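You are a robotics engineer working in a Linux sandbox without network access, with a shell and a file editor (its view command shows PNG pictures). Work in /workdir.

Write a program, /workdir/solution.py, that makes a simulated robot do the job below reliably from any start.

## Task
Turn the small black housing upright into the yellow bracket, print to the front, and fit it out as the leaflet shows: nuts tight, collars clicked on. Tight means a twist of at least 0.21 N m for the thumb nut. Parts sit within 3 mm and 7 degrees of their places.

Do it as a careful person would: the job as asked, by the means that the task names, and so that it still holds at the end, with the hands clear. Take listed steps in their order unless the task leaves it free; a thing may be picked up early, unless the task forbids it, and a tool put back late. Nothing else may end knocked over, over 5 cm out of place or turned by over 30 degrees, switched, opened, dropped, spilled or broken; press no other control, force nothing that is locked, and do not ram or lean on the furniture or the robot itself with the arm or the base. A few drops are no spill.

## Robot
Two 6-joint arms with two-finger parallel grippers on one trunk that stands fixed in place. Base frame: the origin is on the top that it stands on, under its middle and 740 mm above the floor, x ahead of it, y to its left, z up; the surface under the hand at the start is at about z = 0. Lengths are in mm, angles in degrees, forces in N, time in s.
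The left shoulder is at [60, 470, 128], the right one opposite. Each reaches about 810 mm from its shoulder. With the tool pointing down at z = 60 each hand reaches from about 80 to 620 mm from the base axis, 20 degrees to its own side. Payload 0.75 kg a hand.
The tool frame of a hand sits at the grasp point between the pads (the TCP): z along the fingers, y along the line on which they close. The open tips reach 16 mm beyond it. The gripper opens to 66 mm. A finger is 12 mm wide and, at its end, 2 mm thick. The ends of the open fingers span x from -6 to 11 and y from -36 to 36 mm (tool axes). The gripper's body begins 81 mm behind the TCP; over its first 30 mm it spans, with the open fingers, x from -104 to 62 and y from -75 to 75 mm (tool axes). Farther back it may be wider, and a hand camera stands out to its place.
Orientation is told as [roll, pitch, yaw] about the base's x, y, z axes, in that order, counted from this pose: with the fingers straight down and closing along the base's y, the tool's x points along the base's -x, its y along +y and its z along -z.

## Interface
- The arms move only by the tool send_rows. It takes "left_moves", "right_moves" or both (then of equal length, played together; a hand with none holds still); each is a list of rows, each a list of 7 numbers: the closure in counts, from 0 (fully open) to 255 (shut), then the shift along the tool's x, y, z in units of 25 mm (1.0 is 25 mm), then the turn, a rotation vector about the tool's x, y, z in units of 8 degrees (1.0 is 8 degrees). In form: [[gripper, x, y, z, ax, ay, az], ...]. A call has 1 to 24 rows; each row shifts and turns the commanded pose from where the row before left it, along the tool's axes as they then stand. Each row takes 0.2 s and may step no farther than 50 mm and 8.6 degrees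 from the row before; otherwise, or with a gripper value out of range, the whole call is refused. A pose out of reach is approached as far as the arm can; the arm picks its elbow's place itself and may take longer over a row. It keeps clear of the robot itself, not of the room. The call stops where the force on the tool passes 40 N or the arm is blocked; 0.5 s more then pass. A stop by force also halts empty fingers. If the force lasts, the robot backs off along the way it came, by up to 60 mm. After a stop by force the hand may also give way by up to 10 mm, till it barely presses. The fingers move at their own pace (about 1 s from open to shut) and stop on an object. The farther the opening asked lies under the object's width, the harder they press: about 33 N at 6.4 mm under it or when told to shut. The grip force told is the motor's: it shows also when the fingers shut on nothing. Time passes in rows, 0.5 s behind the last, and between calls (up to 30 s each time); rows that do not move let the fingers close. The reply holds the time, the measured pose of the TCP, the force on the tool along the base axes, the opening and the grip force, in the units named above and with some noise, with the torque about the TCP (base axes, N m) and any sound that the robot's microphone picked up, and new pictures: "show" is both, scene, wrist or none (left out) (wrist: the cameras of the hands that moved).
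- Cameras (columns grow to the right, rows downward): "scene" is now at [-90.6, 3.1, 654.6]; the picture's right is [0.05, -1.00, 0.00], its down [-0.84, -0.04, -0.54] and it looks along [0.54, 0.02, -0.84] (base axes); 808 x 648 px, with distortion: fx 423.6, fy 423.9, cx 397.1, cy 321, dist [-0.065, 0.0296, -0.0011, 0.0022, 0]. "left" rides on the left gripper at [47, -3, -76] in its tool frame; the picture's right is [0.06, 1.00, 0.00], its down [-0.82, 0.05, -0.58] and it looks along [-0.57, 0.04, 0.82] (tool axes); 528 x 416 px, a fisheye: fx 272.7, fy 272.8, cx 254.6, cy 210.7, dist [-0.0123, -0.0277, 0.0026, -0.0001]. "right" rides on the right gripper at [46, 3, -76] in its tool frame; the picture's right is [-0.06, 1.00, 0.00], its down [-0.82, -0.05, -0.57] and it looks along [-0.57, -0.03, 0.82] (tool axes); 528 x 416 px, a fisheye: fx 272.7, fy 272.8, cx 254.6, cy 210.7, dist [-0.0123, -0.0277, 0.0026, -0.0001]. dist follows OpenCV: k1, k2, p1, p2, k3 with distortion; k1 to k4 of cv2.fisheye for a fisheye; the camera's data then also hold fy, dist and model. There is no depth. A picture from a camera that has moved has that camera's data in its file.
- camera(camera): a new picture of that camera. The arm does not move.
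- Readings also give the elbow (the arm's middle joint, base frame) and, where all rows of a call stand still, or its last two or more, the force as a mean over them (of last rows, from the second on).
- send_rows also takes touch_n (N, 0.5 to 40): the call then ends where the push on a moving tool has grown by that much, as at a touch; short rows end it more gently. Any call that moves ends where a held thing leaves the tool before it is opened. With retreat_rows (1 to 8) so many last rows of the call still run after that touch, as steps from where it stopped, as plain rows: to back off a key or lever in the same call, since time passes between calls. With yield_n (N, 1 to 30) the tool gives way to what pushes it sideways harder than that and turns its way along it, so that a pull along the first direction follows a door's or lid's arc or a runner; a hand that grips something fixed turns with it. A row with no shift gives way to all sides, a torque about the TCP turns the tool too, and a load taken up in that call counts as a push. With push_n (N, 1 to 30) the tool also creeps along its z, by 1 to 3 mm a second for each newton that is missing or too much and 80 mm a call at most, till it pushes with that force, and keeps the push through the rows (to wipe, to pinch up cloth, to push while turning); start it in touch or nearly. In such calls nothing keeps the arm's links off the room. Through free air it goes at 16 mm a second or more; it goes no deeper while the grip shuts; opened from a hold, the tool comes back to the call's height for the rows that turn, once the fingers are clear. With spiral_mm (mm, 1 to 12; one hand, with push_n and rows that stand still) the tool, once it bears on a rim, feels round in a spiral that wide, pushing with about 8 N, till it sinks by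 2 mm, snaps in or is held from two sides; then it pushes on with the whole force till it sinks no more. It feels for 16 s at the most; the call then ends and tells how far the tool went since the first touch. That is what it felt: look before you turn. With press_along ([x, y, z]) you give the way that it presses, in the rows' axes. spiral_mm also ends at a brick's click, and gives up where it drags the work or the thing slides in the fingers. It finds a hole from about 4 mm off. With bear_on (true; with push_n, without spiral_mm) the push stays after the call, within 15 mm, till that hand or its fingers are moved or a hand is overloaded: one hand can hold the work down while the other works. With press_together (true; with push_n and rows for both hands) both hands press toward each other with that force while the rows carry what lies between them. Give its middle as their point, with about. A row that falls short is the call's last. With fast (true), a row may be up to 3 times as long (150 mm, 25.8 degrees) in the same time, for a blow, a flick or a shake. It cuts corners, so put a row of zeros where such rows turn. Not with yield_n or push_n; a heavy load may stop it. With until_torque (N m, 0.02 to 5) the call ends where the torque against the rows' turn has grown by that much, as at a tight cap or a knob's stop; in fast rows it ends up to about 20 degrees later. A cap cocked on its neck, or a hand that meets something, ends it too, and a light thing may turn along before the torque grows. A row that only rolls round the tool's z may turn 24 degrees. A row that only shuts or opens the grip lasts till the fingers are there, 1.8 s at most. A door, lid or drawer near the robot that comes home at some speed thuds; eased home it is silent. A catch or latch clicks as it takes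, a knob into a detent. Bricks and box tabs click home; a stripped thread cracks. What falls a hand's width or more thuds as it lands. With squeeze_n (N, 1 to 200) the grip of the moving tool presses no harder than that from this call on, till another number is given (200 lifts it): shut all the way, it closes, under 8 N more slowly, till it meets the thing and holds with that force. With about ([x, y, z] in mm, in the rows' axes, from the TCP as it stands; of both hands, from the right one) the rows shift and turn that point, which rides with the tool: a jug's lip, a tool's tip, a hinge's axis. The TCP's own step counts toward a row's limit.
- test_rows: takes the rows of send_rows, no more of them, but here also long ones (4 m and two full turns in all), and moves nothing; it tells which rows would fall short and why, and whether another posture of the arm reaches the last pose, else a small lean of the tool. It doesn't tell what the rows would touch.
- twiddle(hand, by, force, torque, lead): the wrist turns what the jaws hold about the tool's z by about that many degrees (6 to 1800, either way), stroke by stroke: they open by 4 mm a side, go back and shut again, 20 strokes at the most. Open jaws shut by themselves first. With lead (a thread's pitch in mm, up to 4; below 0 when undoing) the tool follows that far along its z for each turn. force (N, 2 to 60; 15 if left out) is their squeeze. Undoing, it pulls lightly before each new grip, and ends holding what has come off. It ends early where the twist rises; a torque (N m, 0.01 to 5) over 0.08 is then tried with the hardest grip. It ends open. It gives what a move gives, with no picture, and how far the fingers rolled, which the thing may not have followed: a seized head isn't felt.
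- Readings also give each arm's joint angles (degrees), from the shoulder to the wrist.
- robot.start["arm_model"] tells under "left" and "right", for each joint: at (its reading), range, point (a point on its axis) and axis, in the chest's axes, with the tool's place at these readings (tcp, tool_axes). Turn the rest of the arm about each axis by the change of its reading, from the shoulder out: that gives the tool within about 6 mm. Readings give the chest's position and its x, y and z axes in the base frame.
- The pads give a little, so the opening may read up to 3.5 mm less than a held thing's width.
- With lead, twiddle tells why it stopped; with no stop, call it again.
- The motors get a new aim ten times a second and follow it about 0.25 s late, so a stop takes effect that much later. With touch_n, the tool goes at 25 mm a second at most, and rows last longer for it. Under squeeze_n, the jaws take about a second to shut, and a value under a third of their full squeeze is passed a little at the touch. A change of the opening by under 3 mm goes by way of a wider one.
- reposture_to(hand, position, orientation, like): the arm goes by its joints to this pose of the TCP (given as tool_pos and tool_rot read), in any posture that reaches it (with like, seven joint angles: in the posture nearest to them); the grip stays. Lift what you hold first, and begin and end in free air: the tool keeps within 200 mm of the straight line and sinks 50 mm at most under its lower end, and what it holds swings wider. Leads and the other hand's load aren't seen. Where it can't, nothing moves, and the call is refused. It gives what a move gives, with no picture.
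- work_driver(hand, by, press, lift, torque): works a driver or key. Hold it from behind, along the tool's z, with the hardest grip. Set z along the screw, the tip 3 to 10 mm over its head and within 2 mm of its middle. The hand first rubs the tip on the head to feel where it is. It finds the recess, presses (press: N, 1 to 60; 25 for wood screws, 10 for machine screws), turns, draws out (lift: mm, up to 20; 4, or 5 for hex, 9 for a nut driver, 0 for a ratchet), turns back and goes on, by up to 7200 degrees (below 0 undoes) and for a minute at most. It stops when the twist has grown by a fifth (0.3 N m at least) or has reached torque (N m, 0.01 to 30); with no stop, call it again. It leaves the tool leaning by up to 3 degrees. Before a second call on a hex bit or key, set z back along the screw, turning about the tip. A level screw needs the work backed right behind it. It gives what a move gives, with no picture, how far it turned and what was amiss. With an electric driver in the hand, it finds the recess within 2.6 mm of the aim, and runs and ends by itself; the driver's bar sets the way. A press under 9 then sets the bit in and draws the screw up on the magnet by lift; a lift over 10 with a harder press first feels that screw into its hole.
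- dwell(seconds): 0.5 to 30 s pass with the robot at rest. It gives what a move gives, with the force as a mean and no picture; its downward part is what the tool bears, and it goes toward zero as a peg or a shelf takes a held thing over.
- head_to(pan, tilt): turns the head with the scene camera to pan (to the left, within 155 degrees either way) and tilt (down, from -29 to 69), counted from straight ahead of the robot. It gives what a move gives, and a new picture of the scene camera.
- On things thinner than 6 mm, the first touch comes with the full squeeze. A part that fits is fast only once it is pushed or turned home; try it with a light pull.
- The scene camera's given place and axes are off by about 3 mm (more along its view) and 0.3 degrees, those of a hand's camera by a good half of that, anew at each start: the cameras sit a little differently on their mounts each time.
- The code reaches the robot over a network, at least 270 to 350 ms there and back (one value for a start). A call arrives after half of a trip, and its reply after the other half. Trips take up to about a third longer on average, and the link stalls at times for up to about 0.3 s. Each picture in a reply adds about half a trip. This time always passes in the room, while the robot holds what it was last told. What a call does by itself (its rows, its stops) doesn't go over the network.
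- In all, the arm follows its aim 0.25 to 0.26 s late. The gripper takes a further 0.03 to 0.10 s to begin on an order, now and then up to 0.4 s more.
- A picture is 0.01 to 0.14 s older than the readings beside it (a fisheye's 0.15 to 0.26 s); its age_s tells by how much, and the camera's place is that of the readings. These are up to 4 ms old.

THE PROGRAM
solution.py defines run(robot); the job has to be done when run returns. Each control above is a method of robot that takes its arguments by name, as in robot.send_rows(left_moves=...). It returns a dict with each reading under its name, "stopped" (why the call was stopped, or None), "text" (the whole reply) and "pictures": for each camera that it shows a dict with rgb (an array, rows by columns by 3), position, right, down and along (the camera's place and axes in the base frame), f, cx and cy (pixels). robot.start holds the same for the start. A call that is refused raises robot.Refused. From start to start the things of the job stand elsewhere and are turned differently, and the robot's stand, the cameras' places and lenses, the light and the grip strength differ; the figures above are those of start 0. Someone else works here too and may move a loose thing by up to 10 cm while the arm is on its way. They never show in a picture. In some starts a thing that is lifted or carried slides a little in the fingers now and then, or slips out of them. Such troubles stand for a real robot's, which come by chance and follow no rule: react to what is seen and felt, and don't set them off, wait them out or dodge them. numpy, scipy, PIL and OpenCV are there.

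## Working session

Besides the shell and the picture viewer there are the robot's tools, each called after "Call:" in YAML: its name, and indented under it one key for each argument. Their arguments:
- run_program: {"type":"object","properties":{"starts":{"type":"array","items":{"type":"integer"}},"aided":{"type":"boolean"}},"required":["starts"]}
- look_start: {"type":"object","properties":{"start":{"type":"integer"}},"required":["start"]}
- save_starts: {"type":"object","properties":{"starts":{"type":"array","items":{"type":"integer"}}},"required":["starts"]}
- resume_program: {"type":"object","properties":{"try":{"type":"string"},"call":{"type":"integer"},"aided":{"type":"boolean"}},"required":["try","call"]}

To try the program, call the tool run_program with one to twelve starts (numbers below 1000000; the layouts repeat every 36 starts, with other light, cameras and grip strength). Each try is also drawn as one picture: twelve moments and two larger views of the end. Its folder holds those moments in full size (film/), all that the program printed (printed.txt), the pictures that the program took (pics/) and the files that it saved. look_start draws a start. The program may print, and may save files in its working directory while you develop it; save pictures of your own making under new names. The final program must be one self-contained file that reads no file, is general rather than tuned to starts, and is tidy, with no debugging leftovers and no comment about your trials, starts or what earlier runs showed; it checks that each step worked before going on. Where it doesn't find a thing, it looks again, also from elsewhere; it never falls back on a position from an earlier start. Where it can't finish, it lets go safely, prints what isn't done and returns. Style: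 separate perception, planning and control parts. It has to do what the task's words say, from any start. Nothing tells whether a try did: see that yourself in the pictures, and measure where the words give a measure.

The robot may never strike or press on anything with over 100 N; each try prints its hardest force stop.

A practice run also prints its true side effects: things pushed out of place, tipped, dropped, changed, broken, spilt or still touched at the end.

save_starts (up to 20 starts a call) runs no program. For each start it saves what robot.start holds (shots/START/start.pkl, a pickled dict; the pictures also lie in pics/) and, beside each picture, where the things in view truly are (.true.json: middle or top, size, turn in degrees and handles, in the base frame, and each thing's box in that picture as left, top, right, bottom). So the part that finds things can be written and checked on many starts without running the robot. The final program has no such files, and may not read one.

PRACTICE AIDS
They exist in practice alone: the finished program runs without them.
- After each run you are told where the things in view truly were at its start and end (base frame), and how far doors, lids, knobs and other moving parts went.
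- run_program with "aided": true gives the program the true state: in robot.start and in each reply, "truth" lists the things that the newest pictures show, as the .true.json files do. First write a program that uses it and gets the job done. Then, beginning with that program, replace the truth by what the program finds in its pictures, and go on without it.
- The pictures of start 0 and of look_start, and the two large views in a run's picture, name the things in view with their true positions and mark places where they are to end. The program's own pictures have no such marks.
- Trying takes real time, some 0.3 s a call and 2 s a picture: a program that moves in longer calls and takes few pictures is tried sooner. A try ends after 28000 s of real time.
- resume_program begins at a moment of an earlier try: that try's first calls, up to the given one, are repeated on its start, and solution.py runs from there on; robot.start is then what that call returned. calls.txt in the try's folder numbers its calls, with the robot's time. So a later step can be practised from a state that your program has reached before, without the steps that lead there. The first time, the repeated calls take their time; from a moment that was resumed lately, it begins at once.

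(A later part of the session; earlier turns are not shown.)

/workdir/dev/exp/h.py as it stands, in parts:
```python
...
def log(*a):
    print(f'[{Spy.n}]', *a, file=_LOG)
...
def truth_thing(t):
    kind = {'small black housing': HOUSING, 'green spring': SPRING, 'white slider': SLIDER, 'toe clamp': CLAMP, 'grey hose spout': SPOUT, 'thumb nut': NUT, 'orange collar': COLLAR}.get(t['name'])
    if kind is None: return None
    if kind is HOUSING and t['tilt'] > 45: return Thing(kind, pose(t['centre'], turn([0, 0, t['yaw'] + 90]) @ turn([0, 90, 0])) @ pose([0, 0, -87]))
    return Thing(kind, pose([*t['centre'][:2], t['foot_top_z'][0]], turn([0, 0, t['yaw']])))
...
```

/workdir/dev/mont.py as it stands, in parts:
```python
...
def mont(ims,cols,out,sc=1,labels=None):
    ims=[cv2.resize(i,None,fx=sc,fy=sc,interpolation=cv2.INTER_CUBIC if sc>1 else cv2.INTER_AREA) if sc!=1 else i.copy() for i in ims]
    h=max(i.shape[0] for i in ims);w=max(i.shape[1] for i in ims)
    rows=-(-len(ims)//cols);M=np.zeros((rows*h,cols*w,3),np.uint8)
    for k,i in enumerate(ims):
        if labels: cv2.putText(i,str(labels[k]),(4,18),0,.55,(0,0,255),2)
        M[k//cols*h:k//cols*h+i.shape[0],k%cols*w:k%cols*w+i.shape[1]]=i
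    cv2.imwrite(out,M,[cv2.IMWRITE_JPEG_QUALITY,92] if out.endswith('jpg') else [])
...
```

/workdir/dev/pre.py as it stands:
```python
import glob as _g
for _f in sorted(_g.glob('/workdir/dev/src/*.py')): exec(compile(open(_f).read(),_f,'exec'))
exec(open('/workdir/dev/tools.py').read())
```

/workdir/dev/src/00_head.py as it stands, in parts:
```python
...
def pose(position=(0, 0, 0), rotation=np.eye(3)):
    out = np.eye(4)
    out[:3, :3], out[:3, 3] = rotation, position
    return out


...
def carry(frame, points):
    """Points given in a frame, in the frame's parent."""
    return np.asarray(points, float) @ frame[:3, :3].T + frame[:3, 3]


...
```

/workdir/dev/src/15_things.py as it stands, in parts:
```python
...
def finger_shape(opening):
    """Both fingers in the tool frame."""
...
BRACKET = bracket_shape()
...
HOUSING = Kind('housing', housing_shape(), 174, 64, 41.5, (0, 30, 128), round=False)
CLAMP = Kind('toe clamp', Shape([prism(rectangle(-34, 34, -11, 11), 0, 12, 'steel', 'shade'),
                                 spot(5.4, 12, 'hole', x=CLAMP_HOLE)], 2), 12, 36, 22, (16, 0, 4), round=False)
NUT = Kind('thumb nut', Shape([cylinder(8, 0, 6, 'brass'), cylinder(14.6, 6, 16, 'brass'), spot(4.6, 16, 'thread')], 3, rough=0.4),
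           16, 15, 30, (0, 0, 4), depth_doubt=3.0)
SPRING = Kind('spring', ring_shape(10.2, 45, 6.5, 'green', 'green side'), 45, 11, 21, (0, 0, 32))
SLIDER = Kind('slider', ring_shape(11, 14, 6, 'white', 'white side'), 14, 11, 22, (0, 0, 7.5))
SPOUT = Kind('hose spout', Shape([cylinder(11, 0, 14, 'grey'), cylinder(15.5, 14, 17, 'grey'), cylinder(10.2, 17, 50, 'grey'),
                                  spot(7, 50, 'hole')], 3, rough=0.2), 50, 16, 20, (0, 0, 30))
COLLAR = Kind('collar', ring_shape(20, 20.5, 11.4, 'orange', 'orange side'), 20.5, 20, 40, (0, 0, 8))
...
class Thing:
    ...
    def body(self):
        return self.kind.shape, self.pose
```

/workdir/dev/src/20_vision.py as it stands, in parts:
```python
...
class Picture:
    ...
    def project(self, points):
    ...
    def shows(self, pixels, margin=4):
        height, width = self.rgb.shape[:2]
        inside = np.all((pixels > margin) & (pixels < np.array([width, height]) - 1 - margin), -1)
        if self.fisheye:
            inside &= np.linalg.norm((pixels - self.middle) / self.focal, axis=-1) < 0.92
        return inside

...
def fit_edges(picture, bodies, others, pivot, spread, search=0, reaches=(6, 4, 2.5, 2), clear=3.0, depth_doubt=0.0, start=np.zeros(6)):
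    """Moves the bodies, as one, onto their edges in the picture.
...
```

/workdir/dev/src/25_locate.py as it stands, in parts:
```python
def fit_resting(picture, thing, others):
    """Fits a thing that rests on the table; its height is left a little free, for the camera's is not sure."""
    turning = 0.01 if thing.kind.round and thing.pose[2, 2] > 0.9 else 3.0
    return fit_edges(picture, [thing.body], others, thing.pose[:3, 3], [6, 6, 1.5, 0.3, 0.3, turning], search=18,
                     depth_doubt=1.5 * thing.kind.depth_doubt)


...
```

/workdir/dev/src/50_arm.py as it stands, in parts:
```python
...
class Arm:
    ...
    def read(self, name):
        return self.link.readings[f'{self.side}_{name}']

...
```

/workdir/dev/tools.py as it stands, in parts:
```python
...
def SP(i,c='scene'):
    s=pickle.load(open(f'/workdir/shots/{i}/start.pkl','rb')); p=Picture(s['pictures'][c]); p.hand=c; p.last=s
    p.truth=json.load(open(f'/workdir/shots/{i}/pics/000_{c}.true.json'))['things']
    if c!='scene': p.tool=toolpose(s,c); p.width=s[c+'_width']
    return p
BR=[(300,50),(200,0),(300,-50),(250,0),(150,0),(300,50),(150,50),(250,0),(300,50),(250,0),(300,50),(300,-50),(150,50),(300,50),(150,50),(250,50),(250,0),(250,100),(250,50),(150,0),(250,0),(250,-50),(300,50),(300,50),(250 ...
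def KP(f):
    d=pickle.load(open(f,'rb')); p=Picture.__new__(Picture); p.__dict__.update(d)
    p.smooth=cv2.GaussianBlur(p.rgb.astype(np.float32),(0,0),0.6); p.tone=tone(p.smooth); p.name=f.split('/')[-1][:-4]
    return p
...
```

View /workdir/dev/v.jpg

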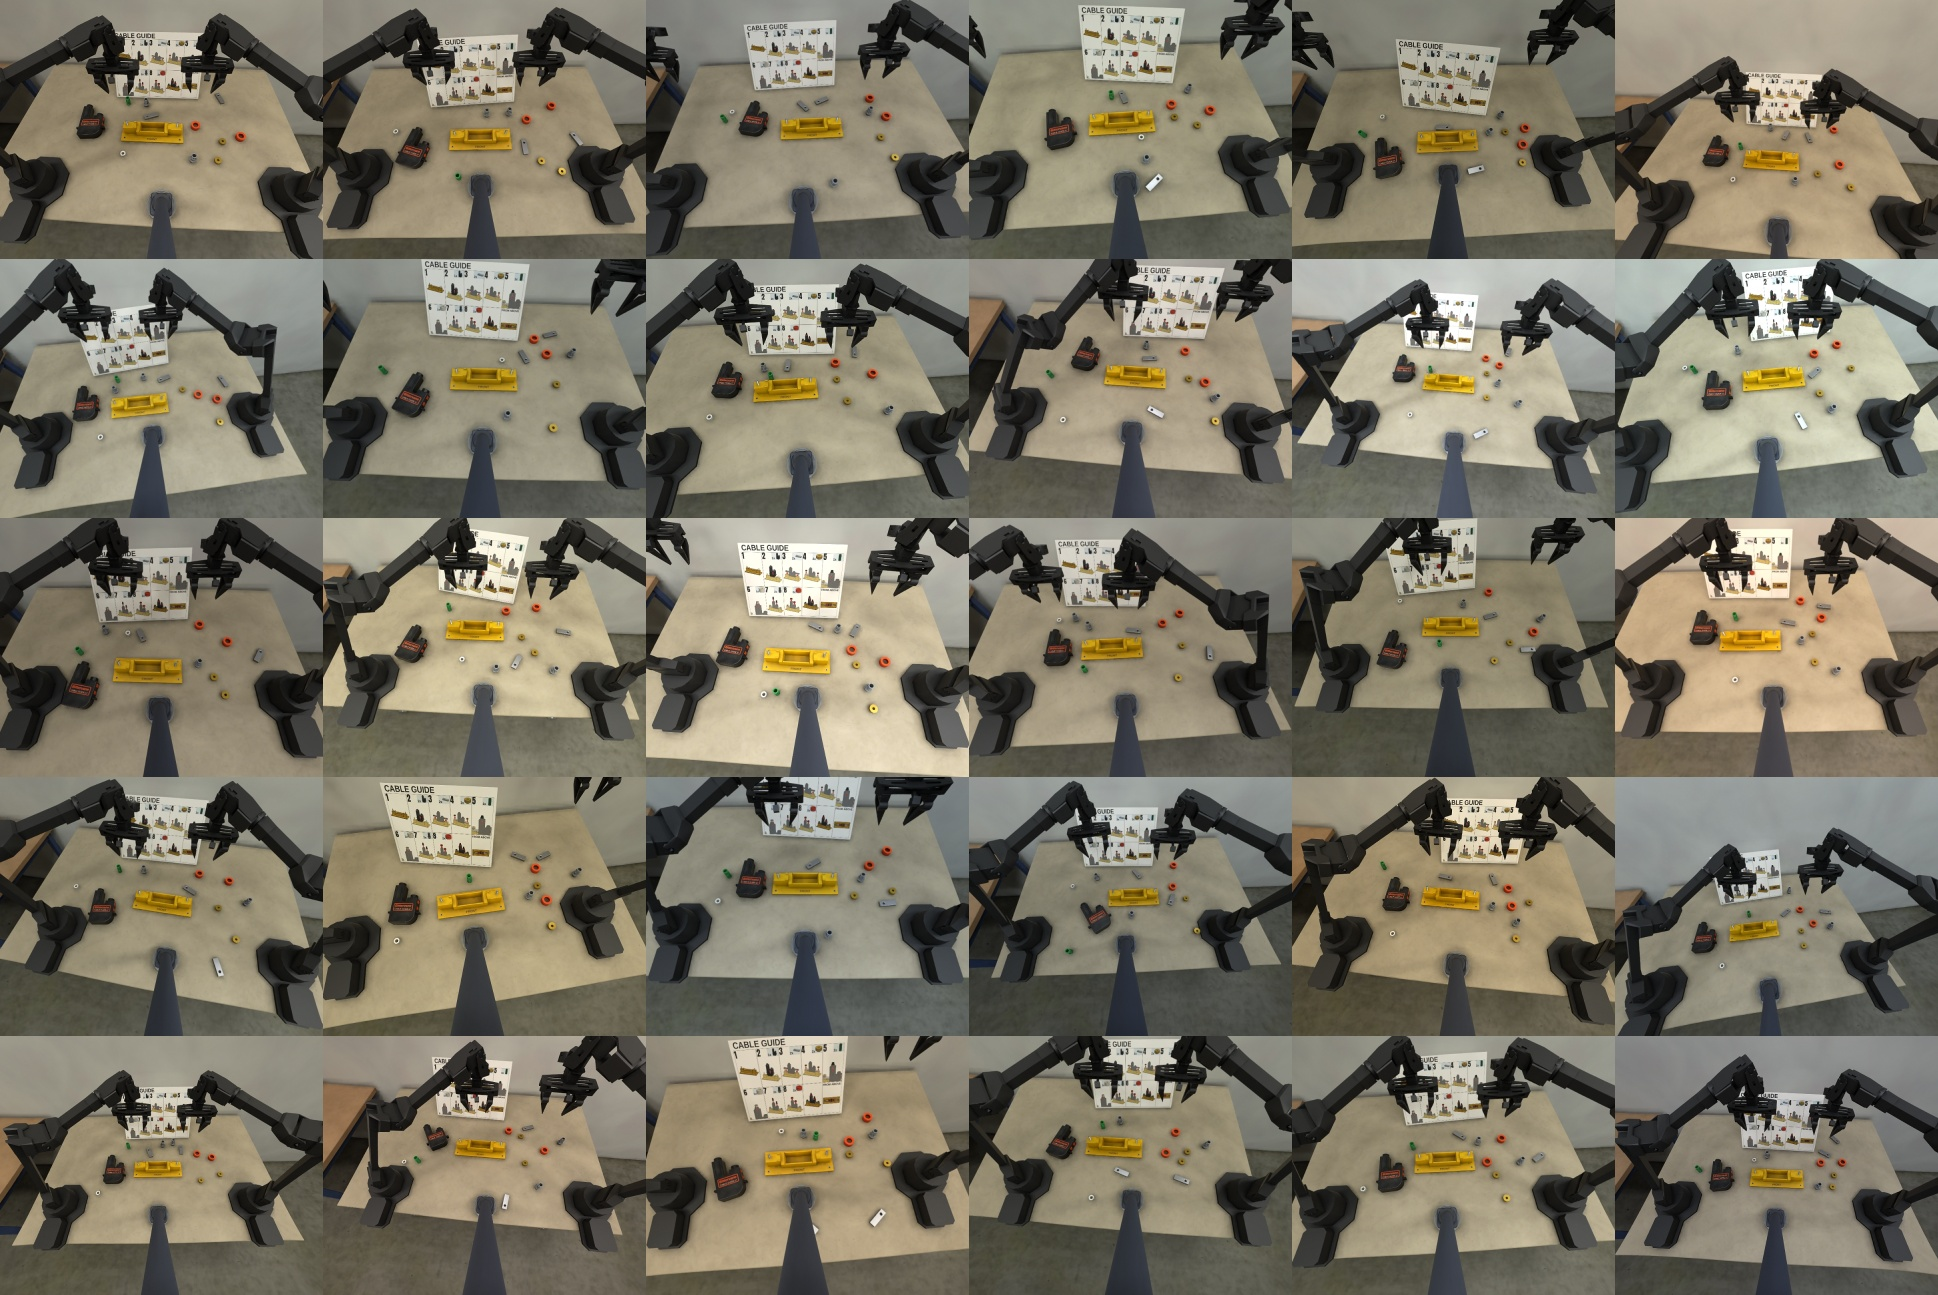

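```bash
cd /workdir/dev; cat > t29.py <<'E'
exec(open('/workdir/dev/pre.py').read())
def sil(p,body):
    m=np.zeros(p.rgb.shape[:2],np.uint8)
    for s in body[0].solids: cv2.fillConvexPoly(m,cv2.convexHull((p.project(carry(body[1],s.corners))*16).astype(np.int32)),1,cv2.LINE_8,4)
    return m
def rel(p):
    g=np.stack(np.meshgrid(np.arange(60,500,10),np.arange(-400,400,10),[0]),-1).reshape(-1,3)
    px=p.project(g); px=px[p.shows(px)]
    t=np.median(p.rgb[px[:,1].astype(int),px[:,0].astype(int)],0)
    L=np.log((p.smooth+8)/(t+8))
    return np.stack([L.mean(-1),L[...,0]-L[...,1],L[...,2]-(L[...,0]+L[...,1])/2],-1),t
if __name__=='__main__':
    D={}
    for st in list(range(36))+list(range(136,156)):
        p=SP(st); R,t=rel(p)
        for th in p.truth:
            T=truth_thing(th)
            if not T or T.pose[0,3]>420: continue
            f=fit_resting(p,T,[]); m=cv2.erode(sil(p,(T.kind.shape,f.motion@T.pose)),np.ones((3,3)))
            if m.sum()>5: D.setdefault(T.kind.name,[]).append(np.percentile(R[m>0],[15,50,85],axis=0))
        B=pose([BR[st%36 if st<36 else (st)%36][0]+5,BR[st%36][1],0]); m=cv2.erode(sil(p,(BRACKET,B)),np.ones((9,9)))
        D.setdefault('bracket',[]).append(np.percentile(R[m>0],[15,50,85],axis=0))
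    for k,v in D.items():
        v=np.array(v); print(k,len(v))
        for c,n in enumerate(('lum','red','blue')): print('   ',n,'p15',np.percentile(v[:,0,c],[3,50,97]),'p50',np.percentile(v[:,1,c],[3,50,97]),'p85',np.percentile(v[:,2,c],[3,50,97]))
    ims=[]
    for st in (1,14,20,26):
        p=SP(st); R,t=rel(p); print(t)
        ims+=[np.clip(128+R[...,0]*200,0,255).astype('uint8'),np.clip(128+R[...,2]*500,0,255).astype('uint8')]
    mont([cv2.cvtColor(i[100:600,50:750],8) for i in ims],4,'v.jpg',.7)
E
python3 t29.py
```

```text
housing 56
    lum p15 [-1.52 -1.32 -1.16] p50 [-1.21 -1.13 -1.  ] p85 [-0.98 -0.85 -0.71]
    red p15 [-0.1  -0.08 -0.07] p50 [-0.06 -0.04 -0.02] p85 [0.31 0.38 0.45]
    blue p15 [-0.26 -0.21 -0.16] p50 [0.07 0.14 0.19] p85 [0.19 0.2  0.23]
slider 55
    lum p15 [-0.44 -0.29 -0.18] p50 [-0.04  0.12  0.26] p85 [0.28 0.4  0.5 ]
    red p15 [-0.09 -0.07 -0.06] p50 [-0.08 -0.07 -0.05] p85 [-0.06 -0.05 -0.02]
    blue p15 [0.04 0.11 0.12] p50 [0.13 0.16 0.2 ] p85 [0.15 0.18 0.24]
toe clamp 86
    lum p15 [-0.74 -0.41  0.27] p50 [-0.27 -0.1   0.48] p85 [-0.23 -0.05  0.5 ]
    red p15 [-0.1  -0.09 -0.08] p50 [-0.1  -0.08 -0.07] p85 [-0.09 -0.05 -0.  ]
    blue p15 [-0.    0.14  0.23] p50 [0.18 0.21 0.25] p85 [0.2  0.22 0.26]
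hose spout 96
    lum p15 [-0.96 -0.73 -0.55] p50 [-0.63 -0.39 -0.22] p85 [-0.38 -0.2  -0.06]
    red p15 [-0.11 -0.1  -0.09] p50 [-0.1  -0.09 -0.07] p85 [-0.09 -0.07 -0.05]
    blue p15 [0.13 0.18 0.21] p50 [0.18 0.21 0.23] p85 [0.21 0.24 0.25]
thumb nut 112
    lum p15 [-1.02 -0.86 -0.57] p50 [-0.51 -0.33  0.05] p85 [-0.47 -0.29  0.09]
    red p15 [0.06 0.1  0.11] p50 [0.07 0.11 0.12] p85 [0.13 0.17 0.21]
    blue p15 [-1.02 -0.9  -0.75] p50 [-0.79 -0.72 -0.62] p85 [-0.71 -0.63 -0.53]
collar 80
    lum p15 [-1.26 -1.11 -0.94] p50 [-0.86 -0.73 -0.57] p85 [-0.44 -0.35 -0.29]
    red p15 [0.47 0.64 0.72] p50 [0.7  0.82 0.87] p85 [0.89 1.01 1.06]
    blue p15 [-1.11 -1.05 -0.91] p50 [-0.91 -0.83 -0.69] p85 [-0.67 -0.59 -0.36]
bracket 56
    lum p15 [-1.13 -1.03 -0.91] p50 [-0.85 -0.65 -0.41] p85 [-0.46 -0.34 -0.18]
    red p15 [0.13 0.16 0.17] p50 [0.17 0.19 0.21] p85 [0.22 0.24 0.25]
    blue p15 [-2.69 -2.45 -2.29] p50 [-2.13 -1.78 -1.31] p85 [-1.64 -1.46 -1.  ]
spring 48
    lum p15 [-1.78 -1.12 -0.95] p50 [-1.03 -0.85 -0.7 ] p85 [-0.83 -0.65 -0.29]
    red p15 [-1.19 -0.99 -0.88] p50 [-0.92 -0.84 -0.72] p85 [-0.79 -0.67 -0.48]
    blue p15 [-0.4  -0.1  -0.04] p50 [-0.12 -0.04  0.  ] p85 [-0.04  0.01  0.05]
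[145. 131. 104.]
[199. 182. 150.]
[138. 135. 119.]
[161. 142. 110.]
```

View /workdir/dev/v.jpg

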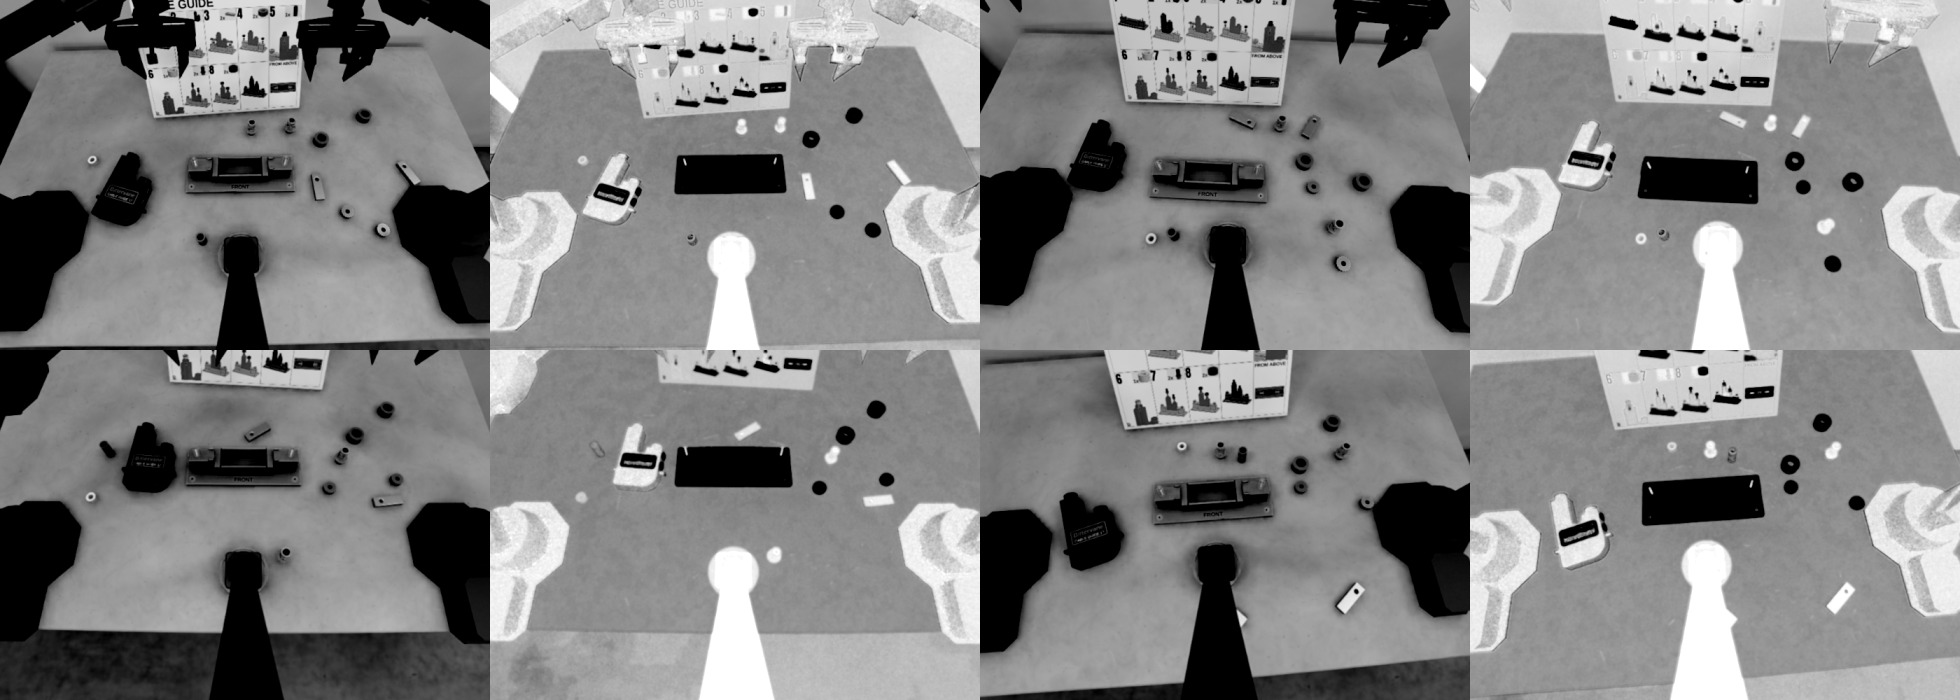

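```bash
cd /workdir/runs; for r in 021_start13 021_start5 021_start10 020_start8 020_start2; do echo == $r; grep -n -i "collar\|snap\|pop" $r/log.txt | grep -v TRUTH | cut -c1-170 | head -24; done 2>/dev/null | head -90
```

```text
== 021_start13
== 021_start5
== 021_start10
203:[226] PLAN short collar [ 448. -230.    0.] [('right', array([-135.,  -12.,    0.]), array([304.1,  25. , 118.4]), 8)]
205:[229] measure collar 0.68 87 [ 0.2  5.5 -0.6  0.  -0.1  0. ]
219:[242] CHECKPOINT short_collar_over
240:[255] INSERTED short collar True
241:[256]     send_rows {'push_n': 2.5, 'press_along': [0.18531623213838683, -0.004103500338682568, 0.9826703696514929]}  heard: snap
242:[257] collar 0 [ 1.1  0.2 -1.4] [0.2, 0.9, 4.5] None
243:[258] collar 1 [ 1.3  0.5 -1.4] [1.2, 0.1, 9.4] None
244:[259] collar 2 [ 1.4  0.8 -1.4] [1.2, -0.5, 11.0] None
245:[260] collar 3 [ 1.3  1.  -1.5] [0.4, 0.6, 13.1] None
246:[261] collar 4 [ 1.5  1.1 -1.5] [0.9, -1.4, 13.8] None
247:[262] collar 5 [ 1.6  1.7 -1.6] [0.9, -2.3, 15.3] None
248:[263] collar 6 [ 1.8  1.8 -1.7] [-0.7, -3.1, 16.9] None
249:[264] collar 7 [ 1.9  1.8 -1.8] [-1.7, -4.6, 18.8] None
250:[265] collar 8 [ 2.   2.1 -1.9] [-2.0, -5.7, 20.1] None
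251:[266] collar 9 [ 2.2  2.2 -2.6] [-2.5, -6.5, 21.7] None
252:[267] collar 10 [ 2.3  2.3 -2.7] [-4.4, -7.9, 24.1] None
253:[268] collar 11 [ 3.   3.5 -4.8] [-1.6, -5.6, 24.4] None
254:[269] collar 12 [ 3.2  3.8 -6.8] [-1.5, -5.7, 24.6] None
255:[270] collar 13 [ 3.4  4.1 -7.6] [-2.6, -6.9, 27.8] None
256:[271] collar 14 [ 3.5  4.2 -7.7] [-2.4, -9.0, 30.1] None
261:[281] CHECKPOINT short_collar
262:[281] PLAN tall collar [ 495. -153.    0.] [('right', array([-30.,  32.,  -0.]), array([303.8,  85. , 174. ]), 21)]
264:[284] measure collar 0.85 81 [-0.5  5.7  1.6  0.   0.  -0. ]
278:[298] CHECKPOINT tall_collar_over
== 020_start8
== 020_start2
```

```bash
cd /workdir/runs; grep -l "snap" 02*/log.txt 01*/log.txt; sed -n '220,241p;278,335p' 021_start10/log.txt | cut -c1-150 | grep -v lower; for f in $(grep -l snap 02*/log.txt | grep -v start10); do echo == $f; grep -B3 -A3 "snap\|pop" $f | cut -c1-150|grep -v lower; done | sed "s/'press_along.*}//" | head -60
```

```text
021_start10/log.txt
021_start3/log.txt
[245] feel 0 [ 1.6  1.2 50.8] F [3.2, 7.3, 2.3]
[247] feel 1 [-0.3  0.5 55.5] F [-2.4, -5.4, -2.7]
[248] feel 1 [-0.4  0.8 50.5] F [-0.4, 0.2, -0.1]
[249] feel 1 [-0.5  0.7 42.7] F [-0.4, 1.7, 1.0]
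[250] feel 1 [ 0.  -0.  31.4] F [-1.5, -4.5, -1.2]
[251] feel 1 [ 0.1  0.2 22.5] F [0.6, 0.4, 0.4]
[252] feel 1 [-0.  -0.4 13.4] F [2.6, 5.9, 2.2]
[253] feel 1 [ 0.1 -0.2  6.2] F [4.7, 5.5, 1.0]
[254] feel 1 [-0.1 -0.1  0.1] F [3.4, 7.0, 1.2]
[255] INSERTED short collar True
[256]     send_rows {'push_n': 2.5, 'press_along': [0.18531623213838683, -0.004103500338682568, 0.9826703696514929]}  heard: snap
[298] CHECKPOINT tall_collar_over
[301] feel 0 [-0.2 -0.2 46.9] F [1.9, 6.1, 1.5]
[302] feel 0 [-0.5  0.2 41.9] F [2.1, 6.4, 1.7]
[303] feel 0 [-0.5  0.6 34.2] F [2.2, 6.5, 1.7]
[304] feel 0 [-0.4  1.1 25.7] F [2.1, 6.9, 1.6]
[305] feel 0 [-0.5  0.7 18.1] F [1.5, 6.2, 1.1]
[306] feel 0 [-0.3  1.  11.8] F [2.5, 5.6, 1.4]
[307] feel 0 [-0.6  0.8  5. ] F [1.4, 6.2, 1.6]
[308] feel 0 [-0.5  0.8  2.6] F [2.1, 6.6, 3.1]
[309] INSERTED tall collar True
[310]     send_rows {'push_n': 2.5, 'press_along': [-0.5353764418478713, 0.012834974649889782, 0.8445160323759694]}  heard: snap
[311] collar 0 [1.2 2.  1.7] [1.1, 3.2, 7.0] None
[312] collar 1 [1.4 1.9 1.7] [1.2, 3.0, 8.8] None
[313] collar 2 [2.1 2.3 1.8] [0.5, 1.0, 8.9] None
[314] collar 3 [2.2 2.1 1.9] [0.7, 1.6, 11.1] None
[315] collar 4 [2.8 2.5 1.9] [0.8, 2.1, 10.7] None
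[316] collar 5 [2.8 2.5 1.9] [0.6, 1.3, 12.5] None
[317] collar 6 [2.8 2.5 1.8] [0.9, 0.5, 13.3] None
[318] collar 7 [3.2 3.3 1.9] [0.5, 1.2, 14.5] None
[319] collar 8 [3.3 3.3 1.8] [0.4, 0.2, 14.1] None
[320] collar 9 [3.5 3.5 1.8] [-0.2, -1.2, 15.3] None
[321] collar 10 [3.7 3.8 1.7] [0.1, 0.1, 17.7] None
[322] collar 11 [3.9 4.1 1.5] [-0.1, -1.4, 18.2] None
[323] collar 12 [4.1 4.6 1.4] [0.5, 0.3, 20.6] None
[324] collar 13 [4.3 4.7 1.5] [-0.9, -0.9, 20.5] None
[325] collar 14 [4.7 5.6 0.3] [-0.3, -0.3, 21.0] None
[326] collar 15 [ 5.4  5.6 -1.3] [0.2, -0.3, 21.4] None
[329] localise 0.95 110 [-0.3 -0.9  1.1  0.1  0.   0.1]
[329] load 0.54 [2.4 0.4 0.1] [ 0.1 -0.3  0.2]
[334] localise 1.0 192 [ 0.  -0.9  0.6  0.2  0.  -0. ]
[337] TRUTH [('ousing', [305.0, 50.0, 99.0], -90.0, 0), ('spring', [305.0, 81.0, 135.0], 84.0, 0), ('slider', [306.0, 80.0, 164.0], 153.0, 0), (' spou
[337] CHECKPOINT tall_collar
== 021_start3/log.txt
[278] feel 1 [1.  0.6 5.7] F [0.7, 1.0, 1.9]
[279] feel 1 [ 1.1  0.6 -0.1] F [1.5, 1.6, 4.4]
[280]     send_rows {}  heard: snap
[280] INSERTED short collar True
[281]     send_rows {'push_n': 2.5,  
[282] collar 0 [ 2.2  0.7 -1.2] [0.5, -0.7, 6.2] None
--
[292] collar 10 [ 5.4  4.1 -7.3] [-1.9, -7.8, 26.2] None
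[293] collar 11 [ 5.7  4.3 -7.3] [-3.1, -11.3, 29.6] None
[294] collar 12 [ 5.8  4.3 -7.3] [-3.8, -12.7, 32.8] None
[295]     send_rows {}  heard: pop
[297] localise 0.85 99 [-0.1  0.1 -0.9 -0.2  0.  -0.1]
[297] load 0.28 [ 1.4 -0.2 -5.5] [ 0.1 -1.1 -0. ]
[302] localise 0.95 112 [ 0.7  0.1  0.6 -0.1  0.2 -0.1]
--
[423] collar 1 [-0.   0.6  3.7] [-1.2, 2.8, 5.5] None
[424] collar 2 [-0.   0.9  2.9] [-1.4, 3.6, 8.4] None
[425] collar 3 [0.3 1.1 2.3] [-1.5, 1.3, 10.6] None
[426]     send_rows {}  heard: snap
[426] collar 4 [0.4 0.8 0.2] [-0.5, 2.3, 6.0] None
[427] collar 5 [ 0.8  1.4 -0.2] [-0.9, 3.0, 10.6] None
[428] collar 6 [ 1.5  1.7 -0.5] [-1.1, 0.9, 12.8] None
```

```bash
cd /workdir/runs; f=$(grep -l "tighten" 02*/log.txt); echo $f; for g in $(echo $f | cut -d' ' -f1,3); do grep "strokes\|stroke \|tighten\|round the" $g | cut -c1-130 | awk '/tighten/{t=t" "$3"/"$4; next} {if(t){print t; t=""}; print} END{print t}' | awk 'NR%3==1||/\//||/strokes/' | head -30; done
```

```text
020_start2/log.txt 020_start5/log.txt 020_start8/log.txt 021_start13/log.txt 021_start19/log.txt
[172] strokes 168.0 [138.   0.   0.]
[181] stroke 335 168 [ 1.3 -1.8 -0.9] 28.8 0.01 [0.7, -4.5, 0.2] 355.5
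[187] stroke 839 168 [ 1.3 -1.8 -1.7] 29.0 0.04 [-0.3, -5.4, -0.3] 374.2
[193] stroke 1343 168 [ 1.  -1.6 -1.7] 28.8 0.09 [-0.4, -4.0, 0.3] 392.8
[199] stroke 1847 168 [ 1.5 -1.8 -1.8] 29.2 0.04 [-0.2, -3.5, 1.5] 411.1
[205] stroke 2273 90 [ 1.7  1.1 -1.6] 28.9 -0.02 [1.7, 0.7, 1.7] 429.1
 -0.5/0.045 1.0/0.053 3.3/0.067 4.7/0.092 6.9/0.095 9.2/0.042 10.8/0.11 13.1/0.062 15.0/0.149 16.9/0.18 18.5/0.172 20.5/0.118 22.4/0.211 24.6/0.244
[188] strokes 168.0 [144.   0.   0.]
[197] stroke 336 168 [ 0.1 -0.9  1.9] 28.8 0.03 [0.3, -0.3, -0.1] 377.9
[203] stroke 840 168 [ 0.4 -0.9  2.2] 29.3 0.06 [0.1, 0.5, 1.3] 396.6
[209] stroke 1344 169 [ 0.3 -0.8  3.1] 28.9 0.06 [-0.7, -0.1, 0.0] 415.9
[215] stroke 1847 168 [-0.1 -0.9  3.8] 29.3 0.01 [0.0, 0.6, 0.1] 435.1
[221] stroke 2351 167 [ 0.4 -1.1  3.5] 29.6 0.09 [1.1, 1.2, 0.8] 454.7
 0.3/0.284 2.0/0.263 3.8/0.301 5.7/0.322 7.8/0.339 9.6/0.422
```

```bash
cd /workdir/dev; cat > t30.py <<'E'
exec(open('/workdir/dev/pre.py').read())
K={k.name:k for k in (HOUSING,CLAMP,NUT,SPRING,SLIDER,SPOUT,COLLAR)}
ims=[];lab=[]
for run in ('020','021'):
  for f in sorted(glob.glob(f'/workdir/runs/{run}*/k*after.pkl')):
    p=KP(f); k=K[p.kind]
    oth=[(BRACKET,p.B),(finger_shape(p.w),p.tool)]+([(HOUSING.shape,p.H)] if k is not HOUSING else [])
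    fit=fit_edges(p,[(k.shape,p.thing)],oth,p.thing[:3,3],[2,2,2,2,2,3 if not k.round else .01],search=6,reaches=(4,3,2))
    print(f.split('/')[-2][4:],p.kind[-6:],round(fit.score,2),fit.count,fit.step.round(1),end=' | ' if len(lab)%2 else '\n')
    c=p.project(carry(p.thing,[0,0,k.height/2])).astype(int); c=np.clip(c,70,[528-70,416-70])
    lab.append(p.kind[-6:])
    if k in(SPRING,SLIDER,SPOUT,COLLAR): ims.append(p.rgb[c[1]-70:c[1]+70,c[0]-70:c[0]+70,::-1])
mont(ims[:32],8,'v.jpg',1.5)
E
python3 t30.py
```

```text
start13 ousing 0.7 288 [-0.6  0.4  2.4  0.4 -0.4  0.3]
start2 ousing 0.6 285 [-0.6  0.1  1.4 -0.1 -0.4  0.2] | start2  clamp 0.79 112 [-0.5  1.8 -1.1  1.7 -0.3 -0.3]
start2  clamp 0.67 125 [-0.1  0.2 -0.3  2.3  0.4  0.3] | start2 mb nut 0.5 62 [-0.1  0.  -1.   0.1  0.9  0. ]
start2 mb nut 0.38 55 [ 0.1 -0.6 -0.   0.7 -0.8  0. ] | start5 ousing 0.62 277 [-0.1 -0.2  1.6  0.1 -0.5  0.2]
start5  clamp 0.82 127 [-0.1  0.7  0.7  0.   0.3 -0.5] | start5  clamp 0.78 126 [ 0.8  0.5 -0.7  1.5 -0.1 -0.2]
start5 mb nut 0.55 64 [-0.6 -0.9  0.2  0.1 -0.8 -0. ] | start5 mb nut 0.46 57 [-0.1 -0.7 -0.   0.4 -0.1 -0. ]
start5 mb nut 0.64 67 [-0.8  0.2  1.1 -0.5  0.1  0. ] | start5 mb nut 0.59 54 [-0.3 -0.2  0.1  0.2  0.1  0. ]
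start5 spring 0.03 70 [-0.9  0.1  0.  -0.1 -0.6  0. ] | start5 slider 0.15 47 [-0.2 -2.3  0.8  0.6  0.   0. ]
start8 ousing 0.57 286 [ 0.3 -0.6  1.5  0.2 -0.7  0.1] | start8  clamp 0.8 128 [-0.6  0.5  1.2 -0.3 -0.4  0.1]
start8  clamp 0.88 111 [-0.3 -0.4 -1.8  1.1  0.   0. ] | start8 mb nut 0.54 61 [-0.3 -0.1  0.1  0.8 -0.1 -0. ]
start8 mb nut 0.38 55 [-0.3 -0.2 -0.1  0.5  0.1 -0. ] | start10 ousing 0.54 287 [-0.2 -0.4  1.1  0.2 -0.1  0.5]
start10 spring 0.13 69 [-0.4  1.8 -0.3 -1.3 -0.2  0. ] | start10 slider 0.15 51 [ 0.5 -0.2  0.7 -0.1 -0.2 -0. ]
start10  spout 0.85 129 [-0.2  0.2  0.4  0.5 -0.6 -0. ] | start10  spout 0.93 97 [ 0.2 -0.2 -0.5  0.6 -0.2  0. ]
start10 collar 0.38 88 [-1.5  0.9  0.1  0.7  1.4 -0. ] | start10 collar 0.58 78 [-0.3 -0.7  2.2  1.  -0.7 -0. ]
start13 ousing 0.6 290 [ 0.  -0.3  0.9  0.4 -0.3  0.5] | start13  clamp 0.81 114 [-0.4  0.5 -1.3  1.2  0.5 -0.3]
start13  clamp 0.94 110 [ 1.3 -0.6 -0.2  1.4 -0.6 -0.1] | start13 mb nut 0.52 62 [-0.4 -0.1 -0.3  1.2 -0.1  0. ]
start13 mb nut 0.5 57 [ 0.  -0.8  0.8  0.5 -0.6  0. ] | start13 mb nut 0.56 64 [ 0.3  0.  -0.7 -0.1  0.3 -0. ]
start13 mb nut 0.64 53 [ 0.3 -0.3  0.4  0.9  0.6  0. ] | start16 ousing 0.62 280 [-0.3 -0.2  1.4  0.1 -0.5  0.1]
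start16  clamp 0.77 126 [-0.6  1.  -0.   0.1  0.2  0.1] | start19 ousing 0.63 283 [ 0.1 -0.3  2.   0.  -0.8 -0. ]
start19  clamp 0.84 126 [-0.5  0.2  0.8  0.  -0.6 -0.5] | start19  clamp 0.92 109 [-1.  -1.2 -2.4  1.1 -0.1  0.6]
start19 mb nut 0.5 62 [-0.5 -0.3 -0.   0.5 -0.1 -0. ] | start19 mb nut 0.42 54 [ 0.1 -0.6  0.2  0.4 -0.6  0. ]
start3 ousing 0.6 278 [-0.1 -1.1  1.3  0.  -0.3  0.2] | start3 spring 0.05 72 [-1.1 -0.8  0.   0.4 -0.7  0. ]
start3 slider 0.14 49 [ 0.4  0.8  0.1 -0.4  0.3 -0. ] | start3  spout 0.73 107 [ 1.1  0.1  1.6  0.8 -1.1 -0. ]
start3  spout 0.91 103 [-0.5  0.5  1.3 -0.7 -0.   0. ] | start3 collar 0.38 88 [ 0.1  0.1 -1.3 -0.1  0.7  0. ]
start3 collar 0.41 86 [-1.2  0.3  0.4  1.  -0.6 -0. ] | start5 ousing 0.62 274 [-0.3 -0.6  1.4  0.1 -0.3  0.2]
start5 spring 0.21 70 [-1.1  1.9 -0.6 -1.  -2.1  0. ] | start5 slider 0.23 49 [-0.8  1.4 -0.5 -0.5 -0.1 -0. ]
start5  spout 0.8 131 [-0.5 -0.1  2.   0.3 -0.3  0. ] | 
```

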